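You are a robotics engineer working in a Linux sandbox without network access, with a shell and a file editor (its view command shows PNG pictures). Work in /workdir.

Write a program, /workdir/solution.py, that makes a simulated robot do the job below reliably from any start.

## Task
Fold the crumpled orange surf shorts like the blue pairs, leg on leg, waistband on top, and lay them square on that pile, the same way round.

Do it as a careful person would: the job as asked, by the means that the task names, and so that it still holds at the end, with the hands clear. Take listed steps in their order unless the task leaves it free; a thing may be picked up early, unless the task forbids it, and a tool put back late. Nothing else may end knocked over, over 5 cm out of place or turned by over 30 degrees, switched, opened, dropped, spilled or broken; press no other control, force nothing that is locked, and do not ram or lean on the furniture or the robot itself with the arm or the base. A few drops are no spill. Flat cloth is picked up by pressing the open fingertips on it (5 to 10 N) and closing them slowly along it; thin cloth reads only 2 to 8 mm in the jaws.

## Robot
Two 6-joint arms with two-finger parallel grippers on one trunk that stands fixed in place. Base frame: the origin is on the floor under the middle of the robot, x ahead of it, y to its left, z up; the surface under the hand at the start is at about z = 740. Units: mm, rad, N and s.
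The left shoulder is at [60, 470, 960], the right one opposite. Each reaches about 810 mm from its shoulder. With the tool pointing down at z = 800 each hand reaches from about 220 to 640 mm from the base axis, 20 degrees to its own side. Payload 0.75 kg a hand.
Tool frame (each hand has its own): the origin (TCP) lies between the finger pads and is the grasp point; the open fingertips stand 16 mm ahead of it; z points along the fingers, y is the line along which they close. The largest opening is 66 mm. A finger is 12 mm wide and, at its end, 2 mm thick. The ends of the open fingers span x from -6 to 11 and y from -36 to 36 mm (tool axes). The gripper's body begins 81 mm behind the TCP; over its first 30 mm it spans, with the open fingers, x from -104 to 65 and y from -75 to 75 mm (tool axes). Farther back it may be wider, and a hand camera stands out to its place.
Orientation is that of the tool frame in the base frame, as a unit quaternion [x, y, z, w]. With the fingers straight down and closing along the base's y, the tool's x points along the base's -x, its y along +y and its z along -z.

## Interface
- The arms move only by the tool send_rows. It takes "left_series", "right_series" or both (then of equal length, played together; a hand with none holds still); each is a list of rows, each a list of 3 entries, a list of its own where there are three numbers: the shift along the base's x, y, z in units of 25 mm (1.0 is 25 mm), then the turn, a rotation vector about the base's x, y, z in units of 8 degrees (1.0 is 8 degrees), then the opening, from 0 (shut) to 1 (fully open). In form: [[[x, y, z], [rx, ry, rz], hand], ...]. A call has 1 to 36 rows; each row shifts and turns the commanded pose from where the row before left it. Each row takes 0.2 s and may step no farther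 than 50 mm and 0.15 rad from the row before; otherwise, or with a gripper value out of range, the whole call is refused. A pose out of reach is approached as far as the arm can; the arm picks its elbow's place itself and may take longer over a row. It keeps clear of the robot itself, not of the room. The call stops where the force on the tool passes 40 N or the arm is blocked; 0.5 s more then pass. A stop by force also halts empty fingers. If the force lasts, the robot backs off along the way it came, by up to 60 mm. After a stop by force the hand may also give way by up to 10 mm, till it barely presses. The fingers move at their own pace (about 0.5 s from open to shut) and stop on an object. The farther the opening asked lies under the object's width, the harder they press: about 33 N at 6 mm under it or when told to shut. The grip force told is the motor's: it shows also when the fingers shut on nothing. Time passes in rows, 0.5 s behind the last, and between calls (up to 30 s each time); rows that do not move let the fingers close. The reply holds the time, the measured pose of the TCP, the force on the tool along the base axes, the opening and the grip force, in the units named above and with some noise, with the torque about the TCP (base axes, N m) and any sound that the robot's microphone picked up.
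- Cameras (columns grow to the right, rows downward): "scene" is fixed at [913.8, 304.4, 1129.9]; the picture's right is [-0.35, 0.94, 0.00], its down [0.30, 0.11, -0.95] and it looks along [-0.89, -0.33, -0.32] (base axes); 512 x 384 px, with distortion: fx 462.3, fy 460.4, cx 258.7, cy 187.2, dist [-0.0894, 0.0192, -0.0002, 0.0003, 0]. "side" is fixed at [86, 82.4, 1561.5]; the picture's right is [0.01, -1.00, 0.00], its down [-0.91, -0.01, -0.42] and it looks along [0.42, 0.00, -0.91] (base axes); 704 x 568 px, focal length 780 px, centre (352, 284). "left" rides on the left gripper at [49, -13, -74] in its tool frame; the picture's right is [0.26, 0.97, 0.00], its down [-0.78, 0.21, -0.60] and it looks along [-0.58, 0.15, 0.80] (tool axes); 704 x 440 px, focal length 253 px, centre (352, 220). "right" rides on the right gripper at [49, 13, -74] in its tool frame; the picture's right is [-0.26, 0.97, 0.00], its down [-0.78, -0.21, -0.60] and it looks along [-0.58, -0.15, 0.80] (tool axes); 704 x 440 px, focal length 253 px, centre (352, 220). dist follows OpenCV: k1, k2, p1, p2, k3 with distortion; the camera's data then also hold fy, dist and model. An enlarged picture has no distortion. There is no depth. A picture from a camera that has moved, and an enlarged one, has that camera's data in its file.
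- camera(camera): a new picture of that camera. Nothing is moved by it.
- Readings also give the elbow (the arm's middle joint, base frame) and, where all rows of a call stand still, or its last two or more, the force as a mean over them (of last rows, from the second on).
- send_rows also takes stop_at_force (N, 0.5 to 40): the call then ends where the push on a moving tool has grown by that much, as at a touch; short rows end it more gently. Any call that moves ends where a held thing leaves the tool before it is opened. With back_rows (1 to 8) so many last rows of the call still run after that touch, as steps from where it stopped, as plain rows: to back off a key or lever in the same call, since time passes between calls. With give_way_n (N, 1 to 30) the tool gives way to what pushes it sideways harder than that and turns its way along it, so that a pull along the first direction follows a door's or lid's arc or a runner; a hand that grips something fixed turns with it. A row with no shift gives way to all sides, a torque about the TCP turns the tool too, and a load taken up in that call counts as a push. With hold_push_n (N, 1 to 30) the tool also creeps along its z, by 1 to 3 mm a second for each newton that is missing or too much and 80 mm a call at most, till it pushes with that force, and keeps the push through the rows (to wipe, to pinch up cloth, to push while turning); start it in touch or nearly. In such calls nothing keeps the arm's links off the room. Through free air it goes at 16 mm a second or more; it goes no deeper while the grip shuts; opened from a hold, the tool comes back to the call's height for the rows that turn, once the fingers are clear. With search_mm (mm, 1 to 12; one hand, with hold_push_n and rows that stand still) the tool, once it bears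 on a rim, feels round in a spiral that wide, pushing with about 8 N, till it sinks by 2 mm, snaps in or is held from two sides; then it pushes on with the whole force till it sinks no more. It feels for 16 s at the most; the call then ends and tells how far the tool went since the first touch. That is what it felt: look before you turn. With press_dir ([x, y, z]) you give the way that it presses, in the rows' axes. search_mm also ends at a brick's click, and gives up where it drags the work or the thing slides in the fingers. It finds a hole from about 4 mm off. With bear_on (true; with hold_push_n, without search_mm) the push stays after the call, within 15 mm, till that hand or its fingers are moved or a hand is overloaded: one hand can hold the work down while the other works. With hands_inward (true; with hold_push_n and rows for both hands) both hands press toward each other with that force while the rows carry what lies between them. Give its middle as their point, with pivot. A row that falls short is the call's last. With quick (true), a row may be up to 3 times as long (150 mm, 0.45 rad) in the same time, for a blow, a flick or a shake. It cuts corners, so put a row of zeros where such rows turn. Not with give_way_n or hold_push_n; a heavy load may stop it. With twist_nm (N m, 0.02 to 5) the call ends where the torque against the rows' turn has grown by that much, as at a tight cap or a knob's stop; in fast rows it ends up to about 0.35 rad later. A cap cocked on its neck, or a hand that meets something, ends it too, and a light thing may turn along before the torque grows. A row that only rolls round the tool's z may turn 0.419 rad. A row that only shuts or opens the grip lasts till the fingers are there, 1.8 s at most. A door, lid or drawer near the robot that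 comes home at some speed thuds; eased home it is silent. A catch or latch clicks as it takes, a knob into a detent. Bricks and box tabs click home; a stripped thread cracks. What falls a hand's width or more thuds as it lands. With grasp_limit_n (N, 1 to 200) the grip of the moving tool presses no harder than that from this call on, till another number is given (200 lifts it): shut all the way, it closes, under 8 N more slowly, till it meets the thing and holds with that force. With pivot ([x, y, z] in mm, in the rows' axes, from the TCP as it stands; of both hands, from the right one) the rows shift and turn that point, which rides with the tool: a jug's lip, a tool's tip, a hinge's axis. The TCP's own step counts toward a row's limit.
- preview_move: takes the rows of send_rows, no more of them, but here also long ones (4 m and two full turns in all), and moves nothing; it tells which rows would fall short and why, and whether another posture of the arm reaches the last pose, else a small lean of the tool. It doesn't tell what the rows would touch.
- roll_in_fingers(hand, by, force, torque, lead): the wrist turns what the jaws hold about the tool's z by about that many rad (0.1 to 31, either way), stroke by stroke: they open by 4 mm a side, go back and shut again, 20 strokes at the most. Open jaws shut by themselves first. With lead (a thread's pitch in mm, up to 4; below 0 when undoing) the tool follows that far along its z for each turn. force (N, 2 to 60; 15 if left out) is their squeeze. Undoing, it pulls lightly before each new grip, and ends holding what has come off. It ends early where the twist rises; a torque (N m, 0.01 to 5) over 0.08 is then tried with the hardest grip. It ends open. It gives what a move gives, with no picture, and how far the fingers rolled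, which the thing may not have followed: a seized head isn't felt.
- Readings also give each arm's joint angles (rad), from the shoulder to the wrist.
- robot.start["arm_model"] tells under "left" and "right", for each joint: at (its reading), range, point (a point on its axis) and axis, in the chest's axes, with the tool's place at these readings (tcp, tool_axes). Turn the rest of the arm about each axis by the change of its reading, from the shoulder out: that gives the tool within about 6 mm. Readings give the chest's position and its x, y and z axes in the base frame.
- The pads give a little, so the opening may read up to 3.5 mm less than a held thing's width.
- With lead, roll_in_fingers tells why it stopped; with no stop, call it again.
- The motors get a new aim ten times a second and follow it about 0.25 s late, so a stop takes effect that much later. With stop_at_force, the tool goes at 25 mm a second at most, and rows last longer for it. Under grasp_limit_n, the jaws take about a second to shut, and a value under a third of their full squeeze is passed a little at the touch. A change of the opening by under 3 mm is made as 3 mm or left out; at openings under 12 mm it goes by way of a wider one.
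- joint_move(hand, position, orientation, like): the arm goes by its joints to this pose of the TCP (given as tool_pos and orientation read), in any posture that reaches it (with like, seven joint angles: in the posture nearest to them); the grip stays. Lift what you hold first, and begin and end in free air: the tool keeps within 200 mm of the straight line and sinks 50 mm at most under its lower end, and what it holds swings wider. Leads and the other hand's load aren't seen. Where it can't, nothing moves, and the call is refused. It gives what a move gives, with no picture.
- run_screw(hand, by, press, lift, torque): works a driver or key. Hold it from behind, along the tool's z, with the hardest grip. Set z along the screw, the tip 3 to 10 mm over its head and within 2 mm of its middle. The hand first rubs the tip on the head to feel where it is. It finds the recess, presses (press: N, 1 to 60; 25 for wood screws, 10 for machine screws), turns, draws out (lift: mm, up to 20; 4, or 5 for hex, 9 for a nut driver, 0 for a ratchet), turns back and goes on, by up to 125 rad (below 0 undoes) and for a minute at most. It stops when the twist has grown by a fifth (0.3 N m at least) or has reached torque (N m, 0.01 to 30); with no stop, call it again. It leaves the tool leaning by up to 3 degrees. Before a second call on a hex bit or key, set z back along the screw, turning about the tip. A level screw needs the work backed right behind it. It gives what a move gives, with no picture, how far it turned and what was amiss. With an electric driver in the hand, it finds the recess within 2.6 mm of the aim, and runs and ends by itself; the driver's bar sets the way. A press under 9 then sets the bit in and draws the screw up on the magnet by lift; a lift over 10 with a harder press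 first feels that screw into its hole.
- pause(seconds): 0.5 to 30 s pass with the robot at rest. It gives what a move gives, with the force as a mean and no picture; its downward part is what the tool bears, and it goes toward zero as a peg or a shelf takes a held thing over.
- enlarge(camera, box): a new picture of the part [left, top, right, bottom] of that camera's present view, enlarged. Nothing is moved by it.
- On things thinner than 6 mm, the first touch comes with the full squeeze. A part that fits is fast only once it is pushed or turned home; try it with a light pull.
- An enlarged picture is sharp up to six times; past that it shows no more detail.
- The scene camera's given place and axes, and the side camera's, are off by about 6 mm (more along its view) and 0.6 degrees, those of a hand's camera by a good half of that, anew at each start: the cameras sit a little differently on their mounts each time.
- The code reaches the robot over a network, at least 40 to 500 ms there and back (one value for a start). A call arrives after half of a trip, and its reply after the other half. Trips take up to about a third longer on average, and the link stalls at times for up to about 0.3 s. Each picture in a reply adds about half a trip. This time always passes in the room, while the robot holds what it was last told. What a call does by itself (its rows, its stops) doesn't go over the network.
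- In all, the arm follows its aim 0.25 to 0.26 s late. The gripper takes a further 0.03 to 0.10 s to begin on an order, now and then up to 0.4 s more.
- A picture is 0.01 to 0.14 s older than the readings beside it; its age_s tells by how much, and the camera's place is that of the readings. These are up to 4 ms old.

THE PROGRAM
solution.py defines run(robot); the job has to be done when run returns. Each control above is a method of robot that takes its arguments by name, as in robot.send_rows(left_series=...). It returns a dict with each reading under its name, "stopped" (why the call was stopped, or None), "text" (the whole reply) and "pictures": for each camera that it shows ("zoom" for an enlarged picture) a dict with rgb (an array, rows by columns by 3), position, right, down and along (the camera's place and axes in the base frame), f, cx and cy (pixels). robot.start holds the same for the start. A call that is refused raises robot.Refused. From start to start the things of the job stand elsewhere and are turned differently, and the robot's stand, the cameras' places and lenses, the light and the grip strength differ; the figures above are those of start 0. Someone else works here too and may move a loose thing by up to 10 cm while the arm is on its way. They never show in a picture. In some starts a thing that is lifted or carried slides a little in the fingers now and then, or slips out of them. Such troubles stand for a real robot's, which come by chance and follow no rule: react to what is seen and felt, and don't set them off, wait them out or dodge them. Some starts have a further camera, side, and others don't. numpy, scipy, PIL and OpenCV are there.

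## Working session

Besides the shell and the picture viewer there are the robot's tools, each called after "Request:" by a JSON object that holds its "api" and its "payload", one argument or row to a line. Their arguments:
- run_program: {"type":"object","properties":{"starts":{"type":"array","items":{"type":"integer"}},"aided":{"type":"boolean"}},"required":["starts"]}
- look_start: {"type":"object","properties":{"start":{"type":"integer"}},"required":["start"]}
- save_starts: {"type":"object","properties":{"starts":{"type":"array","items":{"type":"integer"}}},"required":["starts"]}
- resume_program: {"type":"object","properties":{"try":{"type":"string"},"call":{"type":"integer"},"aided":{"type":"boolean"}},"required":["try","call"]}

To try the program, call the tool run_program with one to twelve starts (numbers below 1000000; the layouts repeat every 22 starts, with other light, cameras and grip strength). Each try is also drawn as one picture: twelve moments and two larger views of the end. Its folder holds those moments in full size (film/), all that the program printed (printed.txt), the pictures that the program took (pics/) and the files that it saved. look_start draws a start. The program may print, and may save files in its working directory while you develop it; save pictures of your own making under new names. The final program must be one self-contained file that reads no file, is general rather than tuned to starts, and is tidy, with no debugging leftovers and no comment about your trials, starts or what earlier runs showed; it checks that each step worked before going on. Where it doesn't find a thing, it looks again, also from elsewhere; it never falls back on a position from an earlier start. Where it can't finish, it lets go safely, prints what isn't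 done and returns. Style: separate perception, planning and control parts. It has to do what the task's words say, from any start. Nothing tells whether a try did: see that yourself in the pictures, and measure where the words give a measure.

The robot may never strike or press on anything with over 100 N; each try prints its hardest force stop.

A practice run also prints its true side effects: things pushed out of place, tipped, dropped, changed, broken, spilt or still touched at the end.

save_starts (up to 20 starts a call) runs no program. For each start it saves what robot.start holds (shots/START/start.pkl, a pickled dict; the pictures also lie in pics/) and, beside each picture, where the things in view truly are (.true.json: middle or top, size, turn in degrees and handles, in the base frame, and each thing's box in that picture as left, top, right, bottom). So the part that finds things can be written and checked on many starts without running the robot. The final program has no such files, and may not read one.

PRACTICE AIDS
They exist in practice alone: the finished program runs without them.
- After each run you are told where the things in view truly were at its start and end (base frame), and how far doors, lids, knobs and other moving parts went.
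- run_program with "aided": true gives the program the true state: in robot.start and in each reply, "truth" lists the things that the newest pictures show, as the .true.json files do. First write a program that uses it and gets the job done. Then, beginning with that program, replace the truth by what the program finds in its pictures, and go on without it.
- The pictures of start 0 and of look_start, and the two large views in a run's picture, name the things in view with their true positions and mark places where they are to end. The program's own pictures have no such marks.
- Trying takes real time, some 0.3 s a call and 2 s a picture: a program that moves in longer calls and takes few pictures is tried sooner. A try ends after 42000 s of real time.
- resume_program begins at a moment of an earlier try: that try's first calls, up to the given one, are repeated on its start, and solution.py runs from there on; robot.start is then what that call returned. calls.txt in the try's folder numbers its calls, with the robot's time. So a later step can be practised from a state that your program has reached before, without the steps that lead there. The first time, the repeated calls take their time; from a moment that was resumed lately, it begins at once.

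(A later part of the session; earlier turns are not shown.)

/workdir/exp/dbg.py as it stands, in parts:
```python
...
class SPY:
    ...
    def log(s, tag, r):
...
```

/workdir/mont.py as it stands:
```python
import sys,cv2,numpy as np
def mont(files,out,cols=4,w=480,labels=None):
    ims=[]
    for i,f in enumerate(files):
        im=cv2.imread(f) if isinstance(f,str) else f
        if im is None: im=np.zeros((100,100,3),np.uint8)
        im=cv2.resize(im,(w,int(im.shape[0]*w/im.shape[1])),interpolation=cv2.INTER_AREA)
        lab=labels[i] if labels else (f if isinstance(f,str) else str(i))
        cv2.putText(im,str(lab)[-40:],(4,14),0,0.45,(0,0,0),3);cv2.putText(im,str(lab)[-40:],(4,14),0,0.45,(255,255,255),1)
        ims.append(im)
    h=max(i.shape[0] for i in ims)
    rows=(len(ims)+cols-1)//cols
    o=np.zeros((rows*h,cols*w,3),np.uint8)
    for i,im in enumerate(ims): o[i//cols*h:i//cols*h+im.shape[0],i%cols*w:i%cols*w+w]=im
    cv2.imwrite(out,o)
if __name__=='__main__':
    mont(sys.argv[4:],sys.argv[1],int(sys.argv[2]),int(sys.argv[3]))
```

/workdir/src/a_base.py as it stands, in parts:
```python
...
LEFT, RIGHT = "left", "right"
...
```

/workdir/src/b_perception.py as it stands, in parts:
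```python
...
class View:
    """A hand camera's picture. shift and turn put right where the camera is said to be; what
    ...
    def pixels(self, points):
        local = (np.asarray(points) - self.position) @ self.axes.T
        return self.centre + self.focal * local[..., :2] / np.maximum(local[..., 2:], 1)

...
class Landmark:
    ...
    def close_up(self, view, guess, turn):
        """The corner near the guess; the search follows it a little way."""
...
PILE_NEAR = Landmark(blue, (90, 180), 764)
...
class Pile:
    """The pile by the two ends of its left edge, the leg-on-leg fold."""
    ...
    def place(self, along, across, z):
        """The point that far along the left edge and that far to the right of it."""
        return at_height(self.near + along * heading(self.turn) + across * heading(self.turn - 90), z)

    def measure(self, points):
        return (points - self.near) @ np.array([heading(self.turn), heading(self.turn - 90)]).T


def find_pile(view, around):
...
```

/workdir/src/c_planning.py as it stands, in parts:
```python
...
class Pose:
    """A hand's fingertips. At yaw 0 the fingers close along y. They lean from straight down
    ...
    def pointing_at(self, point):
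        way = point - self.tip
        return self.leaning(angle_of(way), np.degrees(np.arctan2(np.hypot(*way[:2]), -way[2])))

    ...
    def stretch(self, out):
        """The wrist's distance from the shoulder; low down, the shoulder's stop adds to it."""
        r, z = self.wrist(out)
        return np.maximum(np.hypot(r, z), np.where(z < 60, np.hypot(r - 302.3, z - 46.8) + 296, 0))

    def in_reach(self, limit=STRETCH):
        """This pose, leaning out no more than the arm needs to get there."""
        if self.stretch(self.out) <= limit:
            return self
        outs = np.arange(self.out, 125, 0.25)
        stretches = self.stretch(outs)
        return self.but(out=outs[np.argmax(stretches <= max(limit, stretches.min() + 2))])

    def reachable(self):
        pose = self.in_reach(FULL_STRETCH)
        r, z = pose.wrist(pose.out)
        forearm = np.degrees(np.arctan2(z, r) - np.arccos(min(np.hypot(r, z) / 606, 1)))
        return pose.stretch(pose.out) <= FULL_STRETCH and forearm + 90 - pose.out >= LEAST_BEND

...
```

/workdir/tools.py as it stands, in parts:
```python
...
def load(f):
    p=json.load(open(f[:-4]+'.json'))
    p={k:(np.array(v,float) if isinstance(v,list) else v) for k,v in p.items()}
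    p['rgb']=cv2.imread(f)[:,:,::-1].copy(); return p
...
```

View /workdir/runs/032_start1/film.png

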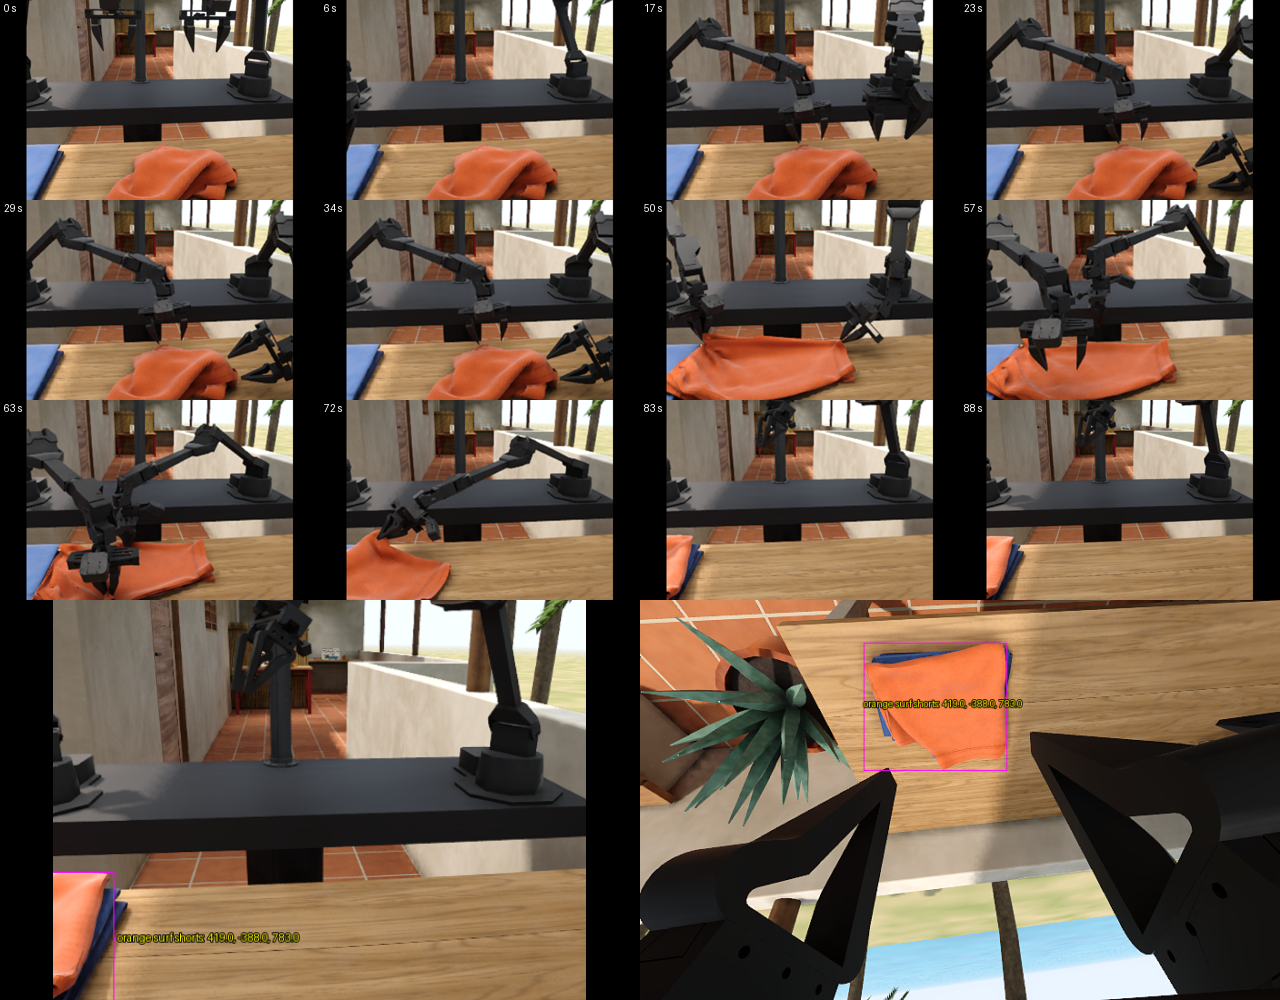

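```bash
cd /workdir && cat > tw.py <<'EOF'
"""tw.py RUN starts: true points through the tow, in the true pile's frame"""
import sys,json,numpy as np
from scipy.spatial.transform import Rotation as Rot
I=lambda v:' '.join('%4.0f'%x for x in v)
hd=lambda a:np.array([np.cos(np.radians(a)),np.sin(np.radians(a))])
for s in sys.argv[2:]:
    L=[json.loads(l) for l in open(f'runs/{sys.argv[1]}_start{s}/log.jsonl')]
    b=next(t for d in L for t in d.get('truth',[]) if 'blue' in t['name'] and t['centre'][2]>758); a=b['yaw']+90
    n=np.array(b['centre'][:2])-139*hd(a)+158.5*hd(a+90); M=lambda p:(np.array(p)[...,:2]-n)@np.array([hd(a),hd(a-90)]).T
    print('==',s); h=None; out=[]
    for d in L:
        if 'right_tool_pos' in d: h=np.array(d['right_tool_pos'])+16*Rot.from_quat(d['right_orientation']).as_matrix()[:,2]; op=d['right_opening']
        t=[x for x in d.get('truth',[]) if x['name'].startswith('orange')]
        if t and t[0]['centre'][1]<n[1]+60 and t[0]['top_z']<900:
            t=t[0]; c=M(t['corners']); o=M(t['own_corners']); N=M(t['neck'])
            out.append(f"h {I(M(h)) if op<20 else '  -    - '} | box {' ,'.join(I(q) for q in c)} | O {I(o[0])},{I(o[1])} W {I((o[2]+o[3])/2)} N {I(N)} | mid {I(M(t['centre']))} open {t['lies_open']}")
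    print('\n'.join(dict.fromkeys(out)))
EOF
python tw.py 032 1 2 20 21 9; python tw.py 022 0 8 10 12 3 5 | grep -v "^h   -.*xx"
```

```text
== 1
h  237  101 | box   40   10 , 269  135 , 287 -153 , 132 -213 | O  321  -11, 340  -27 W  288 -147 N  129 -210 | mid  180  -30 open 0.27
h  236  102 | box   24    7 , 269  136 , 340  -27 , 132 -213 | O  321  -10, 340  -27 W  288 -147 N  129 -210 | mid  179  -30 open 0.28
h  236  101 | box   24    7 , 269  136 , 340  -26 , 132 -213 | O  321  -10, 340  -26 W  288 -147 N  129 -210 | mid  179  -29 open 0.28
h  233  188 | box   39   54 , 262  225 , 343  -50 , 205 -146 | O  331   82, 357   73 W  341  -45 N  201 -143 | mid  206   43 open 0.29
h  202  248 | box   36   81 , 224  291 , 356   37 , 237  -90 | O  318  165, 344  159 W  350   40 N  233  -87 | mid  203  100 open 0.29
h  202  248 | box   36   80 , 224  291 , 356   37 , 237  -90 | O  318  165, 344  159 W  350   40 N  233  -87 | mid  203  100 open 0.29
h  109  234 | box   19   33 , 108  283 , 336  101 , 273  -59 | O  261  238, 277  225 W  330   99 N  268  -56 | mid  170  105 open 0.29
h  109  234 | box   19   33 , 108  283 , 336  102 , 273  -58 | O  261  238, 277  225 W  330  100 N  268  -56 | mid  170  105 open 0.29
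h   57  257 | box   -3   31 ,  52  306 , 301  152 , 261  -16 | O  205  273, 221  267 W  298  153 N  261  -15 | mid  134  133 open 0.3
h   57  257 | box   -3   32 ,  52  307 , 300  152 , 261  -16 | O  205  273, 221  268 W  298  153 N  261  -15 | mid  134  133 open 0.3
h   41  254 | box   -5   29 ,  30  303 , 292  165 , 261   -5 | O  188  282, 205  278 W  288  166 N  261   -4 | mid  126  137 open 0.3
h   41  254 | box   -5   29 ,  29  303 , 292  165 , 261   -5 | O  188  282, 204  278 W  288  166 N  261   -4 | mid  126  137 open 0.3
h   -    -  | box   -7   27 ,   8  297 , 194  280 , 262   -0 | O  177  286, 194  280 W  283  171 N  262    1 | mid  122  136 open 0.31
== 2
h  236   94 | box   62   -3 , 269  125 , 341  -52 , 138 -216 | O  291  -13, 341  -42 W  296 -144 N  144 -214 | mid  189  -36 open 0.26
h  236   94 | box   41   -4 , 269  126 , 340  -51 , 138 -216 | O  291  -12, 340  -42 W  296 -144 N  144 -214 | mid  187  -35 open 0.26
h  235   94 | box   41   -4 , 269  126 , 340  -51 , 138 -216 | O  292  -12, 340  -41 W  296 -144 N  143 -213 | mid  187  -35 open 0.26
h  231  189 | box   49   53 , 260  227 , 353  -31 , 206 -137 | O  316   90, 355   70 W  344  -30 N  212 -135 | mid  211   49 open 0.27
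h  199  250 | box   46   81 , 223  289 , 360   55 , 233  -80 | O  307  170, 342  151 W  347   51 N  239  -79 | mid  206  105 open 0.27
h  199  250 | box   46   81 , 223  289 , 360   55 , 233  -80 | O  307  170, 342  151 W  347   52 N  239  -79 | mid  206  105 open 0.27
h  109  235 | box   34   32 , 115  275 , 339  113 , 267  -55 | O  253  230, 283  216 W  326  106 N  271  -53 | mid  174  107 open 0.28
h  109  235 | box   34   31 , 114  276 , 338  114 , 268  -55 | O  253  230, 282  217 W  325  107 N  272  -53 | mid  174  107 open 0.28
h   55  222 | box   32   -6 ,  55  264 , 308  151 , 281  -27 | O  194  244, 229  239 W  304  143 N  283  -25 | mid  148  106 open 0.28
h   55  222 | box   31   -6 ,  55  264 , 308  151 , 281  -27 | O  194  244, 228  239 W  304  143 N  283  -24 | mid  147  106 open 0.28
h   37  239 | box   12    6 ,  39  280 , 287  165 , 266  -17 | O  176  255, 210  251 W  285  158 N  266  -12 | mid  129  120 open 0.28
h   37  239 | box   12    6 ,  39  280 , 286  165 , 266  -16 | O  176  255, 210  252 W  285  158 N  266  -12 | mid  129  120 open 0.28
h   -    -  | box    5    9 ,  -1  274 , 274  176 , 260   -9 | O  162  263, 196  260 W  272  168 N  259   -1 | mid  118  126 open 0.29
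== 20
h  224   92 | box   34   29 , 251  122 , 310  -66 ,  91 -214 | O  269  -19, 312  -57 W  259 -153 N   91 -214 | mid  159  -31 open 0.27
h  224   92 | box   23   40 , 251  122 , 310  -65 ,  91 -214 | O  269  -19, 312  -57 W  260 -153 N   91 -214 | mid  158  -30 open 0.28
h  224   93 | box   22   40 , 251  122 , 310  -65 ,  91 -214 | O  270  -18, 312  -56 W  260 -153 N   91 -214 | mid  158  -30 open 0.28
h  220  184 | box   26   76 , 243  216 , 316  -61 , 167 -151 | O  285   61, 328   46 W  316  -52 N  167 -151 | mid  182   42 open 0.29
h  189  248 | box   21  104 , 207  284 , 335   30 , 204  -90 | O  279  143, 321  139 W  328   35 N  204  -90 | mid  181  101 open 0.29
h  189  248 | box   21  104 , 206  285 , 335   30 , 205  -90 | O  279  144, 321  139 W  328   36 N  205  -90 | mid  181  101 open 0.29
h  108  258 | box    5   59 , 113  298 , 321  102 , 239  -52 | O  231  198, 280  211 W  316  105 N  239  -52 | mid  153  121 open 0.29
h  108  258 | box    5   59 , 113  298 , 321  103 , 239  -52 | O  231  198, 280  212 W  316  106 N  239  -52 | mid  153  121 open 0.29
h   62  239 | box   -4   37 ,  59  279 , 293  135 , 249  -42 | O  192  209, 238  234 W  294  132 N  249  -42 | mid  133  117 open 0.28
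h   62  239 | box   -4   36 ,  58  280 , 293  136 , 249  -42 | O  192  209, 238  234 W  294  132 N  249  -42 | mid  133  117 open 0.28
h   31  244 | box  -12   22 ,  26  285 , 206  253 , 249  -21 | O  163  225, 206  253 W  272  159 N  249  -21 | mid  113  126 open 0.29
h   31  244 | box  -12   22 ,  26  285 , 206  253 , 249  -21 | O  163  225, 206  253 W  272  159 N  249  -21 | mid  112  126 open 0.29
h   -    -  | box  -14   21 ,   3  281 , 205  250 , 249  -18 | O  158  226, 200  255 W  268  162 N  249  -18 | mid  109  126 open 0.29
== 21
h  246  105 | box   36    2 , 263  141 , 302 -158 , 129 -223 | O  318   14, 324  -54 W  289 -150 N  133 -222 | mid  178  -34 open 0.29
h  245  105 | box   24   15 , 263  142 , 300 -158 , 129 -222 | O  318   14, 324  -54 W  288 -150 N  132 -220 | mid  177  -33 open 0.3
h  245  105 | box   24   15 , 263  142 , 300 -158 , 129 -222 | O  318   14, 324  -53 W  288 -150 N  132 -220 | mid  177  -33 open 0.3
h  239  186 | box   42   50 , 256  226 , 353  -61 , 202 -161 | O  328  102, 345   39 W  340  -57 N  204 -159 | mid  204   31 open 0.3
h  206  249 | box   41   72 , 218  288 , 370   31 , 242 -104 | O  309  183, 339  124 W  355   30 N  246 -103 | mid  205   87 open 0.3
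h  206  249 | box   41   72 , 218  288 , 370   31 , 243 -105 | O  309  183, 339  124 W  355   30 N  246 -103 | mid  205   87 open 0.3
h  114  222 | box   32   19 , 108  257 , 352   85 , 274  -86 | O  239  223, 294  174 W  336   79 N  277  -83 | mid  179   83 open 0.29
h  114  222 | box   32   18 , 108  258 , 352   85 , 274  -86 | O  239  223, 294  174 W  335   80 N  277  -83 | mid  178   83 open 0.29
h   53  206 | box   33  -32 ,  45  239 , 324  131 , 301  -55 | O  170  232, 233  198 W  309  119 N  300  -54 | mid  153   78 open 0.29
h   53  206 | box   33  -32 ,  45  239 , 324  131 , 301  -55 | O  169  232, 233  198 W  309  120 N  300  -54 | mid  152   78 open 0.29
h   38  240 | box   11  -11 ,  33  273 , 302  148 , 280  -33 | O  156  255, 217  219 W  298  138 N  278  -33 | mid  132  101 open 0.3
h   38  240 | box   11  -11 ,  33  273 , 301  148 , 280  -33 | O  156  255, 217  219 W  297  138 N  278  -33 | mid  132  101 open 0.3
h   27  258 | box   -5    7 ,  20  289 , 288  159 , 265  -25 | O  147  270, 207  233 W  285  150 N  262  -19 | mid  119  117 open 0.3
h   27  258 | box   -5    7 ,  19  290 , 287  160 , 265  -25 | O  147  270, 207  233 W  284  150 N  263  -19 | mid  119  117 open 0.3
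h   -    -  | box  -17   22 ,   1  305 , 279  169 , 254  -15 | O  142  281, 201  243 W  276  159 N  251   -7 | mid  110  129 open 0.31
== 9
h  228   90 | box   33   25 , 247  112 , 229 -184 ,  59 -211 | O  297  -17, 305  -70 W  226 -172 N   59 -209 | mid  147  -41 open 0.27
h  228   90 | box   26   31 , 247  112 , 301  -79 ,  59 -210 | O  297  -16, 305  -69 W  226 -172 N   59 -207 | mid  145  -40 open 0.28
h  227   90 | box   26   31 , 247  113 , 301  -78 ,  59 -210 | O  297  -16, 305  -69 W  226 -171 N   59 -207 | mid  145  -40 open 0.28
h  219  174 | box   12   25 , 233  196 , 324   22 , 137 -172 | O  304   71, 319   30 W  283  -88 N  136 -169 | mid  167   16 open 0.29
h  188  237 | box   11   55 , 199  262 , 318  110 , 170 -117 | O  292  156, 311  117 W  304  -14 N  169 -116 | mid  167   72 open 0.3
h  188  237 | box   11   55 , 198  262 , 318  111 , 170 -117 | O  292  156, 311  118 W  304  -14 N  169 -115 | mid  166   73 open 0.3
h   89  274 | box  -10   48 , 100  307 , 258  220 , 205  -54 | O  215  253, 255  226 W  289   90 N  202  -54 | mid  131  121 open 0.3
h   89  274 | box  -10   48 , 100  307 , 258  220 , 205  -53 | O  214  254, 255  227 W  289   90 N  202  -53 | mid  130  121 open 0.3
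h   33  287 | box  -27   50 ,  40  324 , 206  268 , 206  -21 | O  158  293, 202  274 W  262  144 N  204  -17 | mid   99  147 open 0.3
h   33  287 | box  -28   50 ,  39  324 , 205  269 , 206  -20 | O  157  294, 201  275 W  261  145 N  204  -16 | mid   99  148 open 0.3
h   25  275 | box  -31   48 ,  37  320 , 265  147 , 206  -20 | O  147  297, 195  277 W  260  146 N  204  -16 | mid   97  146 open 0.3
h   -    -  | box  -33   48 ,   9  316 , 265  146 , 206  -20 | O  146  300, 193  277 W  260  145 N  204  -16 | mid   96  146 open 0.31
== 0
h  235   86 | box   38   12 , 259  113 , 352  -67 , 114 -205 | O  315  -53, 344  -66 W  277 -144 N  114 -205 | mid  175  -38 open 0.26
h  235   87 | box   24   11 , 259  113 , 352  -67 , 113 -206 | O  315  -53, 344  -66 W  277 -144 N  113 -206 | mid  174  -38 open 0.27
h  235   87 | box   24   11 , 259  113 , 352  -66 , 114 -206 | O  315  -52, 344  -65 W  277 -143 N  114 -206 | mid  174  -38 open 0.27
h  223  182 | box   34   58 , 239  215 , 369   57 , 187 -131 | O  328   55, 359   54 W  325  -24 N  187 -131 | mid  195   43 open 0.27
h  179  247 | box   30   82 , 192  284 , 354  166 , 228  -67 | O  315  157, 345  162 W  332   72 N  228  -62 | mid  191  107 open 0.27
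h  108  249 | box   20   54 , 110  288 , 304  235 , 255  -36 | O  273  219, 296  233 W  314  131 N  255  -36 | mid  167  123 open 0.28
h  108  249 | box   20   53 , 110  289 , 303  236 , 255  -36 | O  272  219, 296  234 W  314  132 N  255  -36 | mid  167  124 open 0.28
h   31  242 | box   15   26 ,  19  281 , 222  298 , 266   25 | O  205  271, 218  298 W  264  202 N  266   25 | mid  128  144 open 0.28
h   -    -  | box   13   27 ,   3  283 , 222  298 , 265   27 | O  204  271, 218  299 W  264  202 N  265   27 | mid  126  145 open 0.29
== 8
h  231   68 | box   40    2 , 271   87 , 254 -186 ,  80 -224 | O  321  -40, 318  -67 W  250 -187 N   80 -224 | mid  166  -52 open 0.25
h  231   68 | box   32   17 , 271   88 , 255 -186 ,  80 -224 | O  321  -40, 318  -66 W  251 -187 N   80 -224 | mid  164  -52 open 0.27
h  231   68 | box   32   17 , 271   88 , 255 -185 ,  80 -224 | O  321  -39, 318  -65 W  251 -186 N   80 -224 | mid  164  -52 open 0.27
h  215  175 | box   42   50 , 232  204 , 330  -57 , 184 -159 | O  328   83, 341   63 W  328  -62 N  184 -159 | mid  195   26 open 0.27
h  171  238 | box   33   69 , 179  270 , 342   35 , 229  -97 | O  305  183, 315  167 W  338   39 N  229  -97 | mid  189   87 open 0.28
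h  108  238 | box   25   45 , 103  274 , 272  225 , 259  -62 | O  259  245, 272  225 W  326   96 N  259  -62 | mid  168  106 open 0.28
h  108  238 | box   25   45 , 103  274 , 272  226 , 259  -61 | O  259  245, 272  226 W  326   97 N  259  -61 | mid  168  106 open 0.28
h   31  230 | box   13   21 ,  25  277 , 288  171 , 274   -2 | O  167  288, 185  275 W  283  169 N  271   -2 | mid  129  126 open 0.28
h   -    -  | box   11   21 ,  14  278 , 287  171 , 274   -1 | O  166  288, 185  275 W  283  169 N  271   -1 | mid  128  126 open 0.29
== 10
h  232   81 | box   35   18 , 260  111 , 319  -78 ,  81 -202 | O  319  -29, 319  -75 W  256 -164 N   90 -205 | mid  165  -38 open 0.26
h  231   81 | box   16   23 , 259  112 , 319  -77 ,  88 -205 | O  319  -28, 319  -74 W  256 -163 N   90 -205 | mid  163  -37 open 0.27
h  216  187 | box   28   59 , 237  226 , 348   50 , 179 -133 | O  329   96, 348   61 W  327  -33 N  189 -133 | mid  193   46 open 0.28
h  171  251 | box   26   77 , 183  293 , 335  156 , 230  -73 | O  304  196, 332  166 W  335   64 N  231  -69 | mid  189  108 open 0.28
h  110  253 | box   18   50 , 117  296 , 291  210 , 256  -45 | O  260  246, 283  219 W  321  116 N  255  -40 | mid  168  122 open 0.28
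h  110  253 | box   18   50 , 116  296 , 291  210 , 256  -44 | O  259  246, 283  219 W  321  116 N  256  -40 | mid  168  122 open 0.28
h   32  246 | box   14   18 ,  23  285 , 220  271 , 263    8 | O  176  286, 216  273 W  281  185 N  269   15 | mid  130  138 open 0.29
h   -    -  | box   11   19 ,  10  280 , 219  272 , 263    8 | O  176  286, 215  273 W  281  185 N  269   16 | mid  129  138 open 0.29
== 12
h  228   76 | box   51   -9 , 260  105 , 350  -50 , 127 -229 | O  322  -22, 350  -50 W  285 -166 N  127 -229 | mid  184  -56 open 0.26
h  228   77 | box   33  -25 , 260  106 , 350  -49 , 127 -229 | O  322  -22, 350  -49 W  286 -164 N  127 -229 | mid  182  -57 open 0.26
h  227   77 | box   33  -25 , 260  106 , 350  -49 , 127 -229 | O  322  -21, 350  -49 W  286 -164 N  127 -229 | mid  182  -57 open 0.26
h  210  184 | box   38    7 , 239  217 , 358   82 , 217 -147 | O  316   84, 358   82 W  341  -31 N  217 -147 | mid  204   32 open 0.28
h  162  248 | box   40   31 , 181  285 , 329  188 , 251  -80 | O  291  181, 329  188 W  339   68 N  251  -79 | mid  194   96 open 0.28
h  108  246 | box   42   14 , 111  285 , 287  228 , 274  -49 | O  259  222, 281  237 W  325  115 N  274  -46 | mid  177  109 open 0.28
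h  108  246 | box   42   14 , 110  286 , 286  228 , 274  -49 | O  258  222, 280  238 W  324  116 N  274  -46 | mid  177  110 open 0.28
h   31  236 | box   18  272 , 202  284 , 290   14 ,  45  -11 | O  179  261, 202  284 W  284  181 N  284   13 | mid  140  127 open 0.28
h   -    -  | box   12  272 , 202  284 , 290   15 ,  43  -10 | O  179  262, 202  284 W  284  181 N  284   14 | mid  139  127 open 0.29
== 3
h  245   87 | box   38    5 , 266  114 , 353  -48 ,  99 -213 | O  319  -37, 343  -55 W  261 -162 N   99 -213 | mid  173  -41 open 0.27
h  245   87 | box   25   22 , 265  114 , 353  -48 ,  99 -213 | O  319  -36, 343  -55 W  262 -162 N   99 -213 | mid  172  -40 open 0.28
h  245   87 | box   25   22 , 265  114 , 353  -48 , 100 -213 | O  319  -36, 343  -55 W  262 -162 N  100 -213 | mid  172  -40 open 0.28
h  230  172 | box   29   53 , 243  198 , 360   50 , 166 -162 | O  322   49, 351   43 W  312  -69 N  170 -162 | mid  190   22 open 0.28
h  186  236 | box   20   72 , 192  265 , 338  160 , 208 -103 | O  306  146, 333  149 W  326   22 N  208 -103 | mid  184   81 open 0.29
h   98  234 | box    5   37 ,  94  272 , 273  238 , 245  -61 | O  255  217, 272  225 W  310   93 N  245  -61 | mid  154  101 open 0.29
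h   22  228 | box   -6   12 ,   5  264 , 185  288 , 254  -18 | O  175  260, 188  275 W  265  160 N  255  -14 | mid  116  120 open 0.29
h   -    -  | box   -7   12 ,  -4  264 , 185  288 , 253  -17 | O  174  260, 188  276 W  265  160 N  255  -12 | mid  115  120 open 0.3
== 5
h  236   84 | box   42   -5 , 249  106 , 338  -63 , 133 -210 | O  323   -4, 338  -63 W  285 -133 N  128 -208 | mid  180  -41 open 0.25
h  235   84 | box   35    2 , 249  106 , 338  -63 , 133 -210 | O  323   -3, 338  -63 W  286 -133 N  128 -208 | mid  179  -41 open 0.25
h  235   84 | box   35    2 , 249  107 , 338  -63 , 133 -210 | O  323   -3, 338  -63 W  286 -133 N  128 -208 | mid  179  -40 open 0.25
h  221  177 | box   42   45 , 228  199 , 337  -41 , 184 -138 | O  318   95, 348   50 W  327  -31 N  193 -140 | mid  197   34 open 0.26
h  173  240 | box   32   72 , 178  264 , 340   61 , 229  -69 | O  293  189, 324  151 W  323   63 N  222  -67 | mid  186   97 open 0.26
h   98  241 | box   19   49 ,  92  270 , 278  222 , 249  -32 | O  229  245, 278  222 W  307  131 N  249  -32 | mid  158  118 open 0.26
h   98  241 | box   19   49 ,  91  270 , 278  223 , 249  -32 | O  228  245, 278  223 W  306  132 N  249  -32 | mid  158  119 open 0.26
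h   22  236 | box    8   30 ,   6  264 , 199  280 , 253   26 | O  141  285, 199  280 W  255  204 N  254   29 | mid  117  142 open 0.25
h   -    -  | box  -16  260 , 197  281 , 253   27 ,   7   29 | O  140  286, 197  281 W  254  204 N  254   29 | mid  115  142 open 0.27
```

```bash
cd /workdir && for s in 1 2 7 9 14 15 20 21; do echo -n "$s: $(grep -o 'watched[^;]*;[^;]*' runs/032_start$s/printed.txt) :: "; grep -o 'N [-0-9]* [-0-9]* / [-0-9]* [-0-9]*' runs/032_start$s/printed.txt | awk '{printf "(%d %d) ", $2-$5, $3-$6}'; echo; done
python - <<'EOF'
import subprocess,re,numpy as np
from scipy.optimize import least_squares
D=[]
for run,ss in (('032','1 2 20 21 9 14 7'),('022','0 8 10 12 3 5')):
    for blk in subprocess.check_output(f'python tw.py {run} {ss}',shell=True,text=True).split('==')[1:]:
        R=[]
        for l in blk.splitlines()[1:]:
            m=re.match(r'h +(-?\d+) +(-?\d+) .* N +(-?\d+) +(-?\d+)',l)
            if m:
                r=list(map(float,m.groups()))
                if R and np.hypot(r[0]-R[-1][0],r[1]-R[-1][1])<5: R[-1]=r
                else: R.append(r)
        D+=[(a,b) for a,b in zip(R,R[1:])]
def res(p):
    out=[]
    for a,b in D:
        ang=lambda x,y:np.degrees(np.arctan2(-y,x))
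        f0=ang(a[2]-a[0],a[3]-a[1]); f1=ang(b[2]-b[0],b[3]-b[1]); d=ang(a[0]-b[0],a[1]-b[1]); s=np.hypot(a[0]-b[0],a[1]-b[1])
        off=np.radians(f0+p[1]-d); out.append(f0+np.degrees(2*np.arctan(np.tan(off/2)*np.exp(-s/p[0]))-off)-f1)
    return np.array(out)
r=least_squares(res,[190,0]); print(r.x,res(r.x).std(),len(D)); print(np.round(res(r.x),1))
print([round(np.hypot(b[2]-b[0],b[3]-b[1])) for a,b in D])
EOF
python - <<'EOF'
from tools import *
ims=[];labs=[]
for s in (1,21,2):
    F=sorted(glob.glob(f'runs/032_start{s}/pics/*left.png')); 
    for f in (F[2],F[-5],F[-2]): ims.append(cv2.imread(f)); labs.append(f'{s} {f[-12:-9]}')
mont(ims,'tmp/a1.png',3,560,labs)
EOF
```

```text
1: watched -9 6 266 -16; pile err 6 5 , 7 -3 cam 1 :: (-22 -16) (-18 -22) (4 -4) (6 -3) (6 -5) 
2: watched 5 13 277 -10; pile err 12 3 , 9 -6 cam 4 :: (-19 -9) (-14 -10) (-8 -13) (-1 -4) (7 0) 
7: watched -19 -22 238 -41; pile err 9 2 , 7 -6 cam 3 :: (-40 -6) (-38 -13) (-33 -16) (-16 -6) (-14 -5) 
9: watched -1 2 264 -26; pile err 1 20 , 6 5 cam 5 :: (-24 -7) (-22 -13) (-10 -6) (-8 -6) (-8 -6) 
14: watched -17 2 269 -23; pile err 9 7 , 11 -4 cam 2 :: (-18 -11) (-10 -14) (6 1) (18 10) (23 14) (24 15) 
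15: watched -12 -28 245 -44; pile err 6 4 , 7 -2 cam 2 :: (-34 -8) (-29 -8) (-12 -5) (-9 -5) (-11 -5) (-10 -5) (-10 -5) 
20: watched -17 9 275 -12; pile err -0 5 , 1 -1 cam 1 :: (5 -3) (4 -1) (10 6) (26 19) (26 20) 
21: watched -34 21 247 -10; pile err 15 10 , 12 -6 cam 3 :: (-10 -11) (-10 -15) (-5 -14) (3 -11) (9 -9) (15 -4) 
[228.46395186  19.59125432] 1.5638444978232866 61
[ 1.2 -1.4  0.5 -3.  -0.5  0.7 -1.8  0.3 -0.6 -2.8  0.4 -1.4 -0.2 -1.4
 -1.2  1.2 -0.6 -1.  -0.3 -2.2 -1.7  0.6 -3.4 -3.7 -3.2 -0.4  0.5 -1.2
  2.7  0.8 -1.1 -0.8  4.2  0.8  0.7 -0.7 -1.7  0.2  0.1  0.5  1.1  2.8
 -0.   1.2  0.2  2.8  0.1  0.6  0.1  2.7 -0.8  0.9  0.  -0.2 -2.2  1.
 -1.2 -0.1 -1.8  1.2  0.9]
[333, 336, 331, 340, 339, 325, 331, 331, 335, 340, 339, 338, 337, 338, 343, 347, 354, 346, 359, 363, 364, 353, 353, 346, 348, 342, 317, 318, 309, 315, 324, 323, 312, 317, 313, 316, 324, 315, 313, 321, 320, 335, 340, 335, 334, 321, 326, 327, 331, 331, 339, 336, 337, 339, 340, 330, 336, 318, 311, 312, 311]
```

View /workdir/tmp/a1.png

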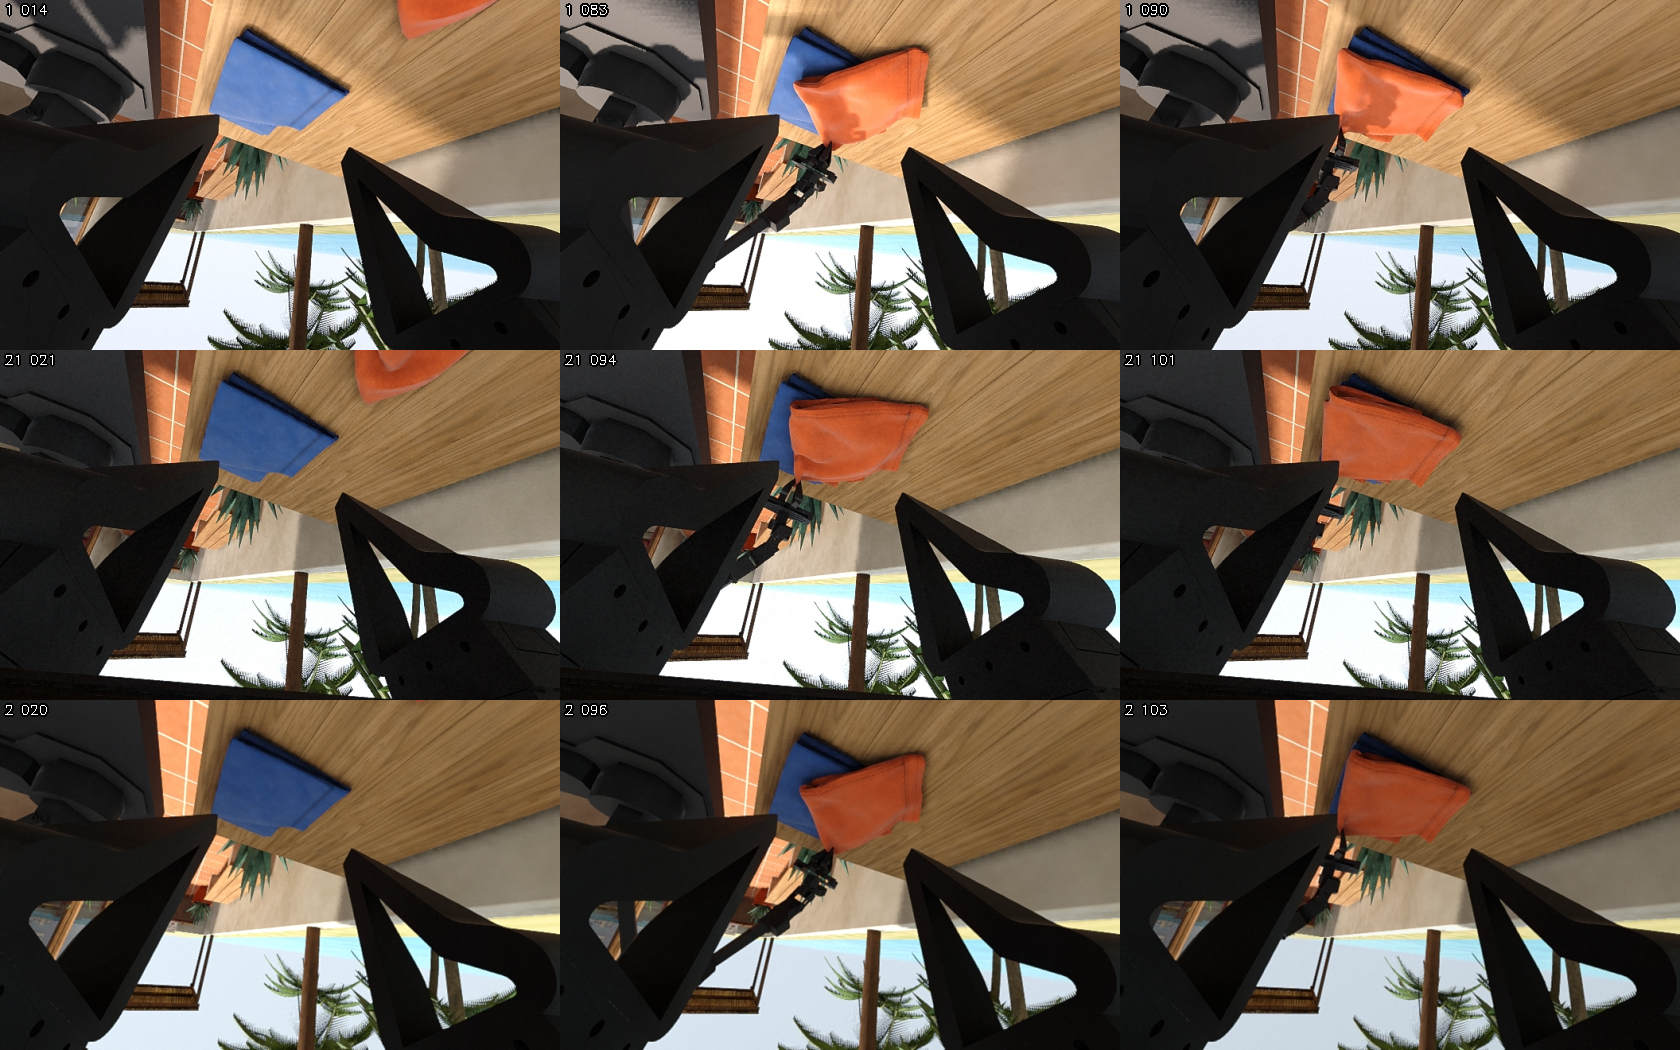

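```bash
cd /workdir && cat > vw.py <<'EOF'
import glob,json
exec(''.join(open(f).read() for f in sorted(glob.glob('src/[a-c]_*.py'))))
from mont import mont
CAM={LEFT:([49,-13,-74],[[.26,.97,0],[-.78,.21,-.6],[-.58,.15,.8]]),RIGHT:([49,13,-74],[[-.26,.97,0],[-.78,-.21,-.6],[-.58,-.15,.8]])}
def show(pose,polys):
    pose=pose.in_reach(); A=pose.axes; p,ax=CAM[pose.hand]; pos=pose.tip-16*A[:,2]+A@p; ax=np.array(ax)@A.T
    v=View(dict(rgb=np.zeros((440,704,3)),position=pos,right=ax[0],down=ax[1],along=ax[2],f=253,cx=352,cy=220))
    im=cv2.imread(f'start0/pics/000_{pose.hand}.png')
    for P in polys: cv2.polylines(im,[v.pixels(np.array(P,float)).astype(np.int32)],True,(0,255,0),1)
    print(pose.hand,'cam',pos.round(),'out',round(pose.out),round(pose.across),pose.reachable()); return im
P=Pile(np.array([297.,-252,764]),np.array([575.,-252,770]))
pile=[P.place(a,b,770) for a,b in[(0,0),(278,0),(278,185),(200,210),(200,317),(0,275)]]
half=[(300,225,750),(485,215,750),(585,-130,750),(570,-250,750),(290,-240,750)]
pk=[P.place(a,b,770) for a,b in[(20,40),(250,-90),(340,80),(130,290)]]
ims=[show(Pose(RIGHT,np.array([215.,-90,1190]),15).pointing_at(np.array([385.,-20,760])),[pile,half]),
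 show(Pose(RIGHT,np.array([240.,-90,1200]),15).pointing_at(np.array([430.,-20,760])),[pile,half]),
 show(Pose(LEFT,P.place(-50,-45,1080),-30).pointing_at(P.place(150,150,770)),[pile,pk]),
 show(Pose(LEFT,P.place(-40,-50,1070),-50).pointing_at(P.place(110,190,770)),[pile,pk])]
mont(ims,'tmp/a1.png',2,600,list('abcd'))
# height of N against its place across the pile; repeatability of the watch view
import collections; Z=collections.defaultdict(list)
for f in glob.glob('runs/0[23]2_start*/log.jsonl'):
    L=[json.loads(l) for l in open(f)]; b=next(t for d in L for t in d.get('truth',[]) if 'blue' in t['name'] and t['centre'][2]>758)
    for d in L:
        for t in d.get('truth',[]):
            if t['name'].startswith('orange') and t['top_z']<900 and t['centre'][1]<b['centre'][1]+200: Z[int((b['centre'][1]+158-t['neck'][1])//20)*20].append(t['neck'][2])
print([(k,int(np.median(v)),int(np.std(v))) for k,v in sorted(Z.items())])
from tools import load
for s in (1,2,7,14,15,20,21):
    F=sorted(glob.glob(f'runs/032_start{s}/pics/*left.png')); G=[f for f in F if np.linalg.norm(load(f)['position']-load(F[-1])['position'])<40]
    print(s,[find_pile(View(load(f)),np.array([436,-380,0.])).near[:2].round() if i==0 else PILE_NEAR.close_up(View(load(f)),find_pile(View(load(G[0])),np.array([436,-380,0.])).near,0)[:2].round() for i,f in enumerate(G[:3])])
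EOF
python vw.py
```

```text
right cam [ 135. -102. 1254.] out 16 -16 True
right cam [ 158. -102. 1262.] out 18 -17 True
left cam [ 164. -148. 1094.] out 54 21 True
left cam [ 189. -126. 1088.] out 51 12 True
[(-280, 755, 0), (-240, 768, 0), (-220, 760, 5), (-200, 765, 0), (-180, 762, 7), (-160, 766, 7), (-140, 764, 7), (-120, 761, 5), (-100, 763, 8), (-80, 760, 8), (-60, 762, 11), (-40, 778, 10), (-20, 791, 9), (0, 798, 19), (20, 798, 7), (60, 783, 0), (140, 787, 0), (160, 787, 0)]
1 [array([ 293., -253.]), array([ 301., -251.]), array([ 301., -252.])]
2 [array([ 311., -261.]), array([ 317., -266.]), array([ 317., -267.])]
7 [array([ 280., -229.]), array([ 285., -250.]), array([ 285., -249.])]
14 [array([ 291., -249.]), array([ 307., -248.]), array([ 307., -248.])]
15 [array([ 288., -216.]), array([ 292., -234.]), array([ 292., -216.])]
20 [array([ 278., -159.]), array([ 297., -160.]), array([ 298., -160.])]
21 [array([ 276., -212.]), array([ 291., -211.]), array([ 291., -212.])]
```

View /workdir/tmp/a1.png

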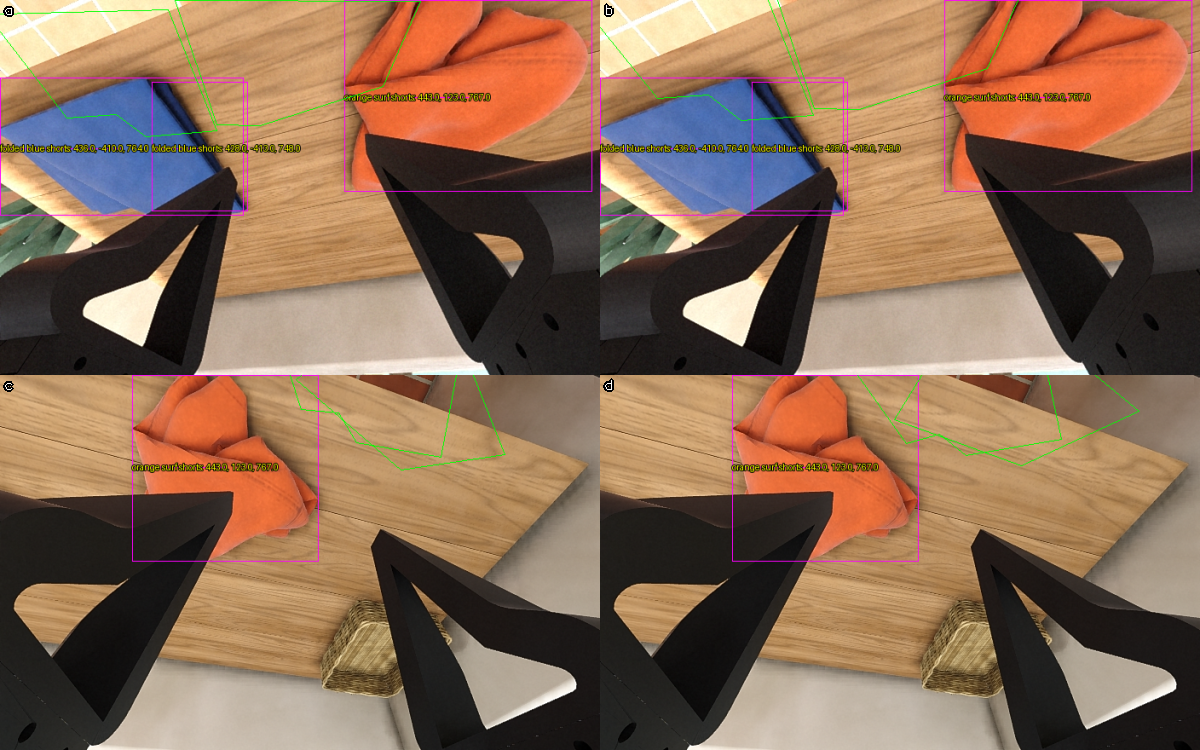

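```bash
cd /workdir && cat > vw2.py <<'EOF'
import glob,itertools
exec(open('vw.py').read().split("P=Pile")[0])
P=Pile(np.array([297.,-252,764]),np.array([575.,-252,770]))
m=np.ones((440,704),np.uint8); cv2.fillPoly(m,[np.array([(0,140),(272,140),(270,200),(225,440),(0,440)]),np.array([(434,185),(450,182),(704,295),(704,440),(520,440)])],0); m[[0,-1]]=0; m[:,[0,-1]]=0
D={LEFT:cv2.distanceTransform(m,cv2.DIST_L2,3)}; D[RIGHT]=D[LEFT][:,::-1]
def margin(pose,pts):
    A=pose.axes; p,ax=CAM[pose.hand]; pos=pose.tip-16*A[:,2]+A@p; ax=np.array(ax)@A.T
    v=View(dict(rgb=0,position=pos,right=ax[0],down=ax[1],along=ax[2],f=253,cx=352,cy=220)); q=np.clip(v.pixels(np.array(pts,float)),0,[703,439]).astype(int)
    return D[pose.hand][q[:,1],q[:,0]].min(),pos
half=[(290,260,750),(490,250,750),(600,-130,750),(590,-330,750),(280,-330,750),(270,-30,750),(297,-252,764),(575,-252,770),(297,-530,764),(575,-440,770)]
R=[]
for x,y,z,yaw,out,ac in itertools.product((200,240,280,320),(-120,-60),(1170,1220),(0,15,30),range(-5,31,5),range(-30,11,5)):
    p=Pose(RIGHT,np.array([x,y,z],float),yaw,out,ac)
    if p.stretch(out)<=586: mg,pos=margin(p,half); R.append((round(float(mg)),x,y,z,yaw,out,ac,pos.round().tolist()))
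for r in sorted(R)[::-1][:7]: print(r)
pk=[P.place(a,b,770) for a,b in[(-10,0),(278,0),(278,185),(20,60),(230,-120),(340,80),(0,150)]]
R=[]
for al,c,z,yaw,out,ac in itertools.product((-50,-20,10,40),(-20,-50,-80,-110,-140),(1040,1080,1120,1160),range(-90,91,15),range(0,60,6),range(-30,40,8)):
    p=Pose(LEFT,P.place(al,c,z),yaw,out,ac)
    if p.stretch(out)<=586:
        mg,pos=margin(p,pk)
        if mg>20: R.append((round(float(-P.measure(pos)[1]/(pos[2]-790)),2),round(float(mg)),al,c,z,yaw,out,ac,P.measure(pos).round().tolist(),round(pos[2])))
for r in sorted(R)[:12]: print(r)
EOF
python vw2.py
```

```text
(11, 200, -120, 1220, 15, 10, -15, [124.0, -125.0, 1290.0])
(9, 200, -120, 1170, 15, 15, -15, [122.0, -132.0, 1237.0])
(8, 200, -120, 1220, 15, 15, -10, [128.0, -135.0, 1293.0])
(6, 200, -60, 1170, 15, 10, -15, [125.0, -67.0, 1240.0])
(6, 200, -120, 1170, 15, 10, -15, [124.0, -125.0, 1240.0])
(5, 240, -120, 1220, 15, 15, -5, [173.0, -136.0, 1297.0])
(5, 200, -120, 1170, 15, 5, -20, [121.0, -116.0, 1237.0])
(0.18, 32, -50, -50, 1080, 60, 54, 34, [-133.0, -64.0], 1140)
(0.2, 26, -20, -50, 1040, 60, 54, 34, [-104.0, -60.0], 1099)
(0.2, 28, 10, -50, 1040, 60, 54, 26, [-68.0, -64.0], 1106)
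(0.2, 44, -50, -50, 1080, 45, 54, 26, [-132.0, -71.0], 1139)
(0.21, 32, -50, -50, 1040, 60, 54, 34, [-133.0, -64.0], 1100)
(0.21, 32, -20, -50, 1040, 60, 54, 26, [-96.0, -67.0], 1108)
(0.21, 36, -50, -50, 1040, 45, 48, 18, [-121.0, -69.0], 1112)
(0.22, 30, -50, -50, 1080, 45, 54, 18, [-123.0, -77.0], 1148)
(0.22, 32, 10, -50, 1040, 60, 54, 18, [-59.0, -71.0], 1114)
(0.23, 26, -20, -80, 1120, 60, 54, 34, [-105.0, -89.0], 1178)
(0.23, 29, -50, -50, 1080, 30, 54, 18, [-131.0, -80.0], 1137)
(0.23, 34, -50, -50, 1040, 45, 54, 26, [-132.0, -71.0], 1099)
```

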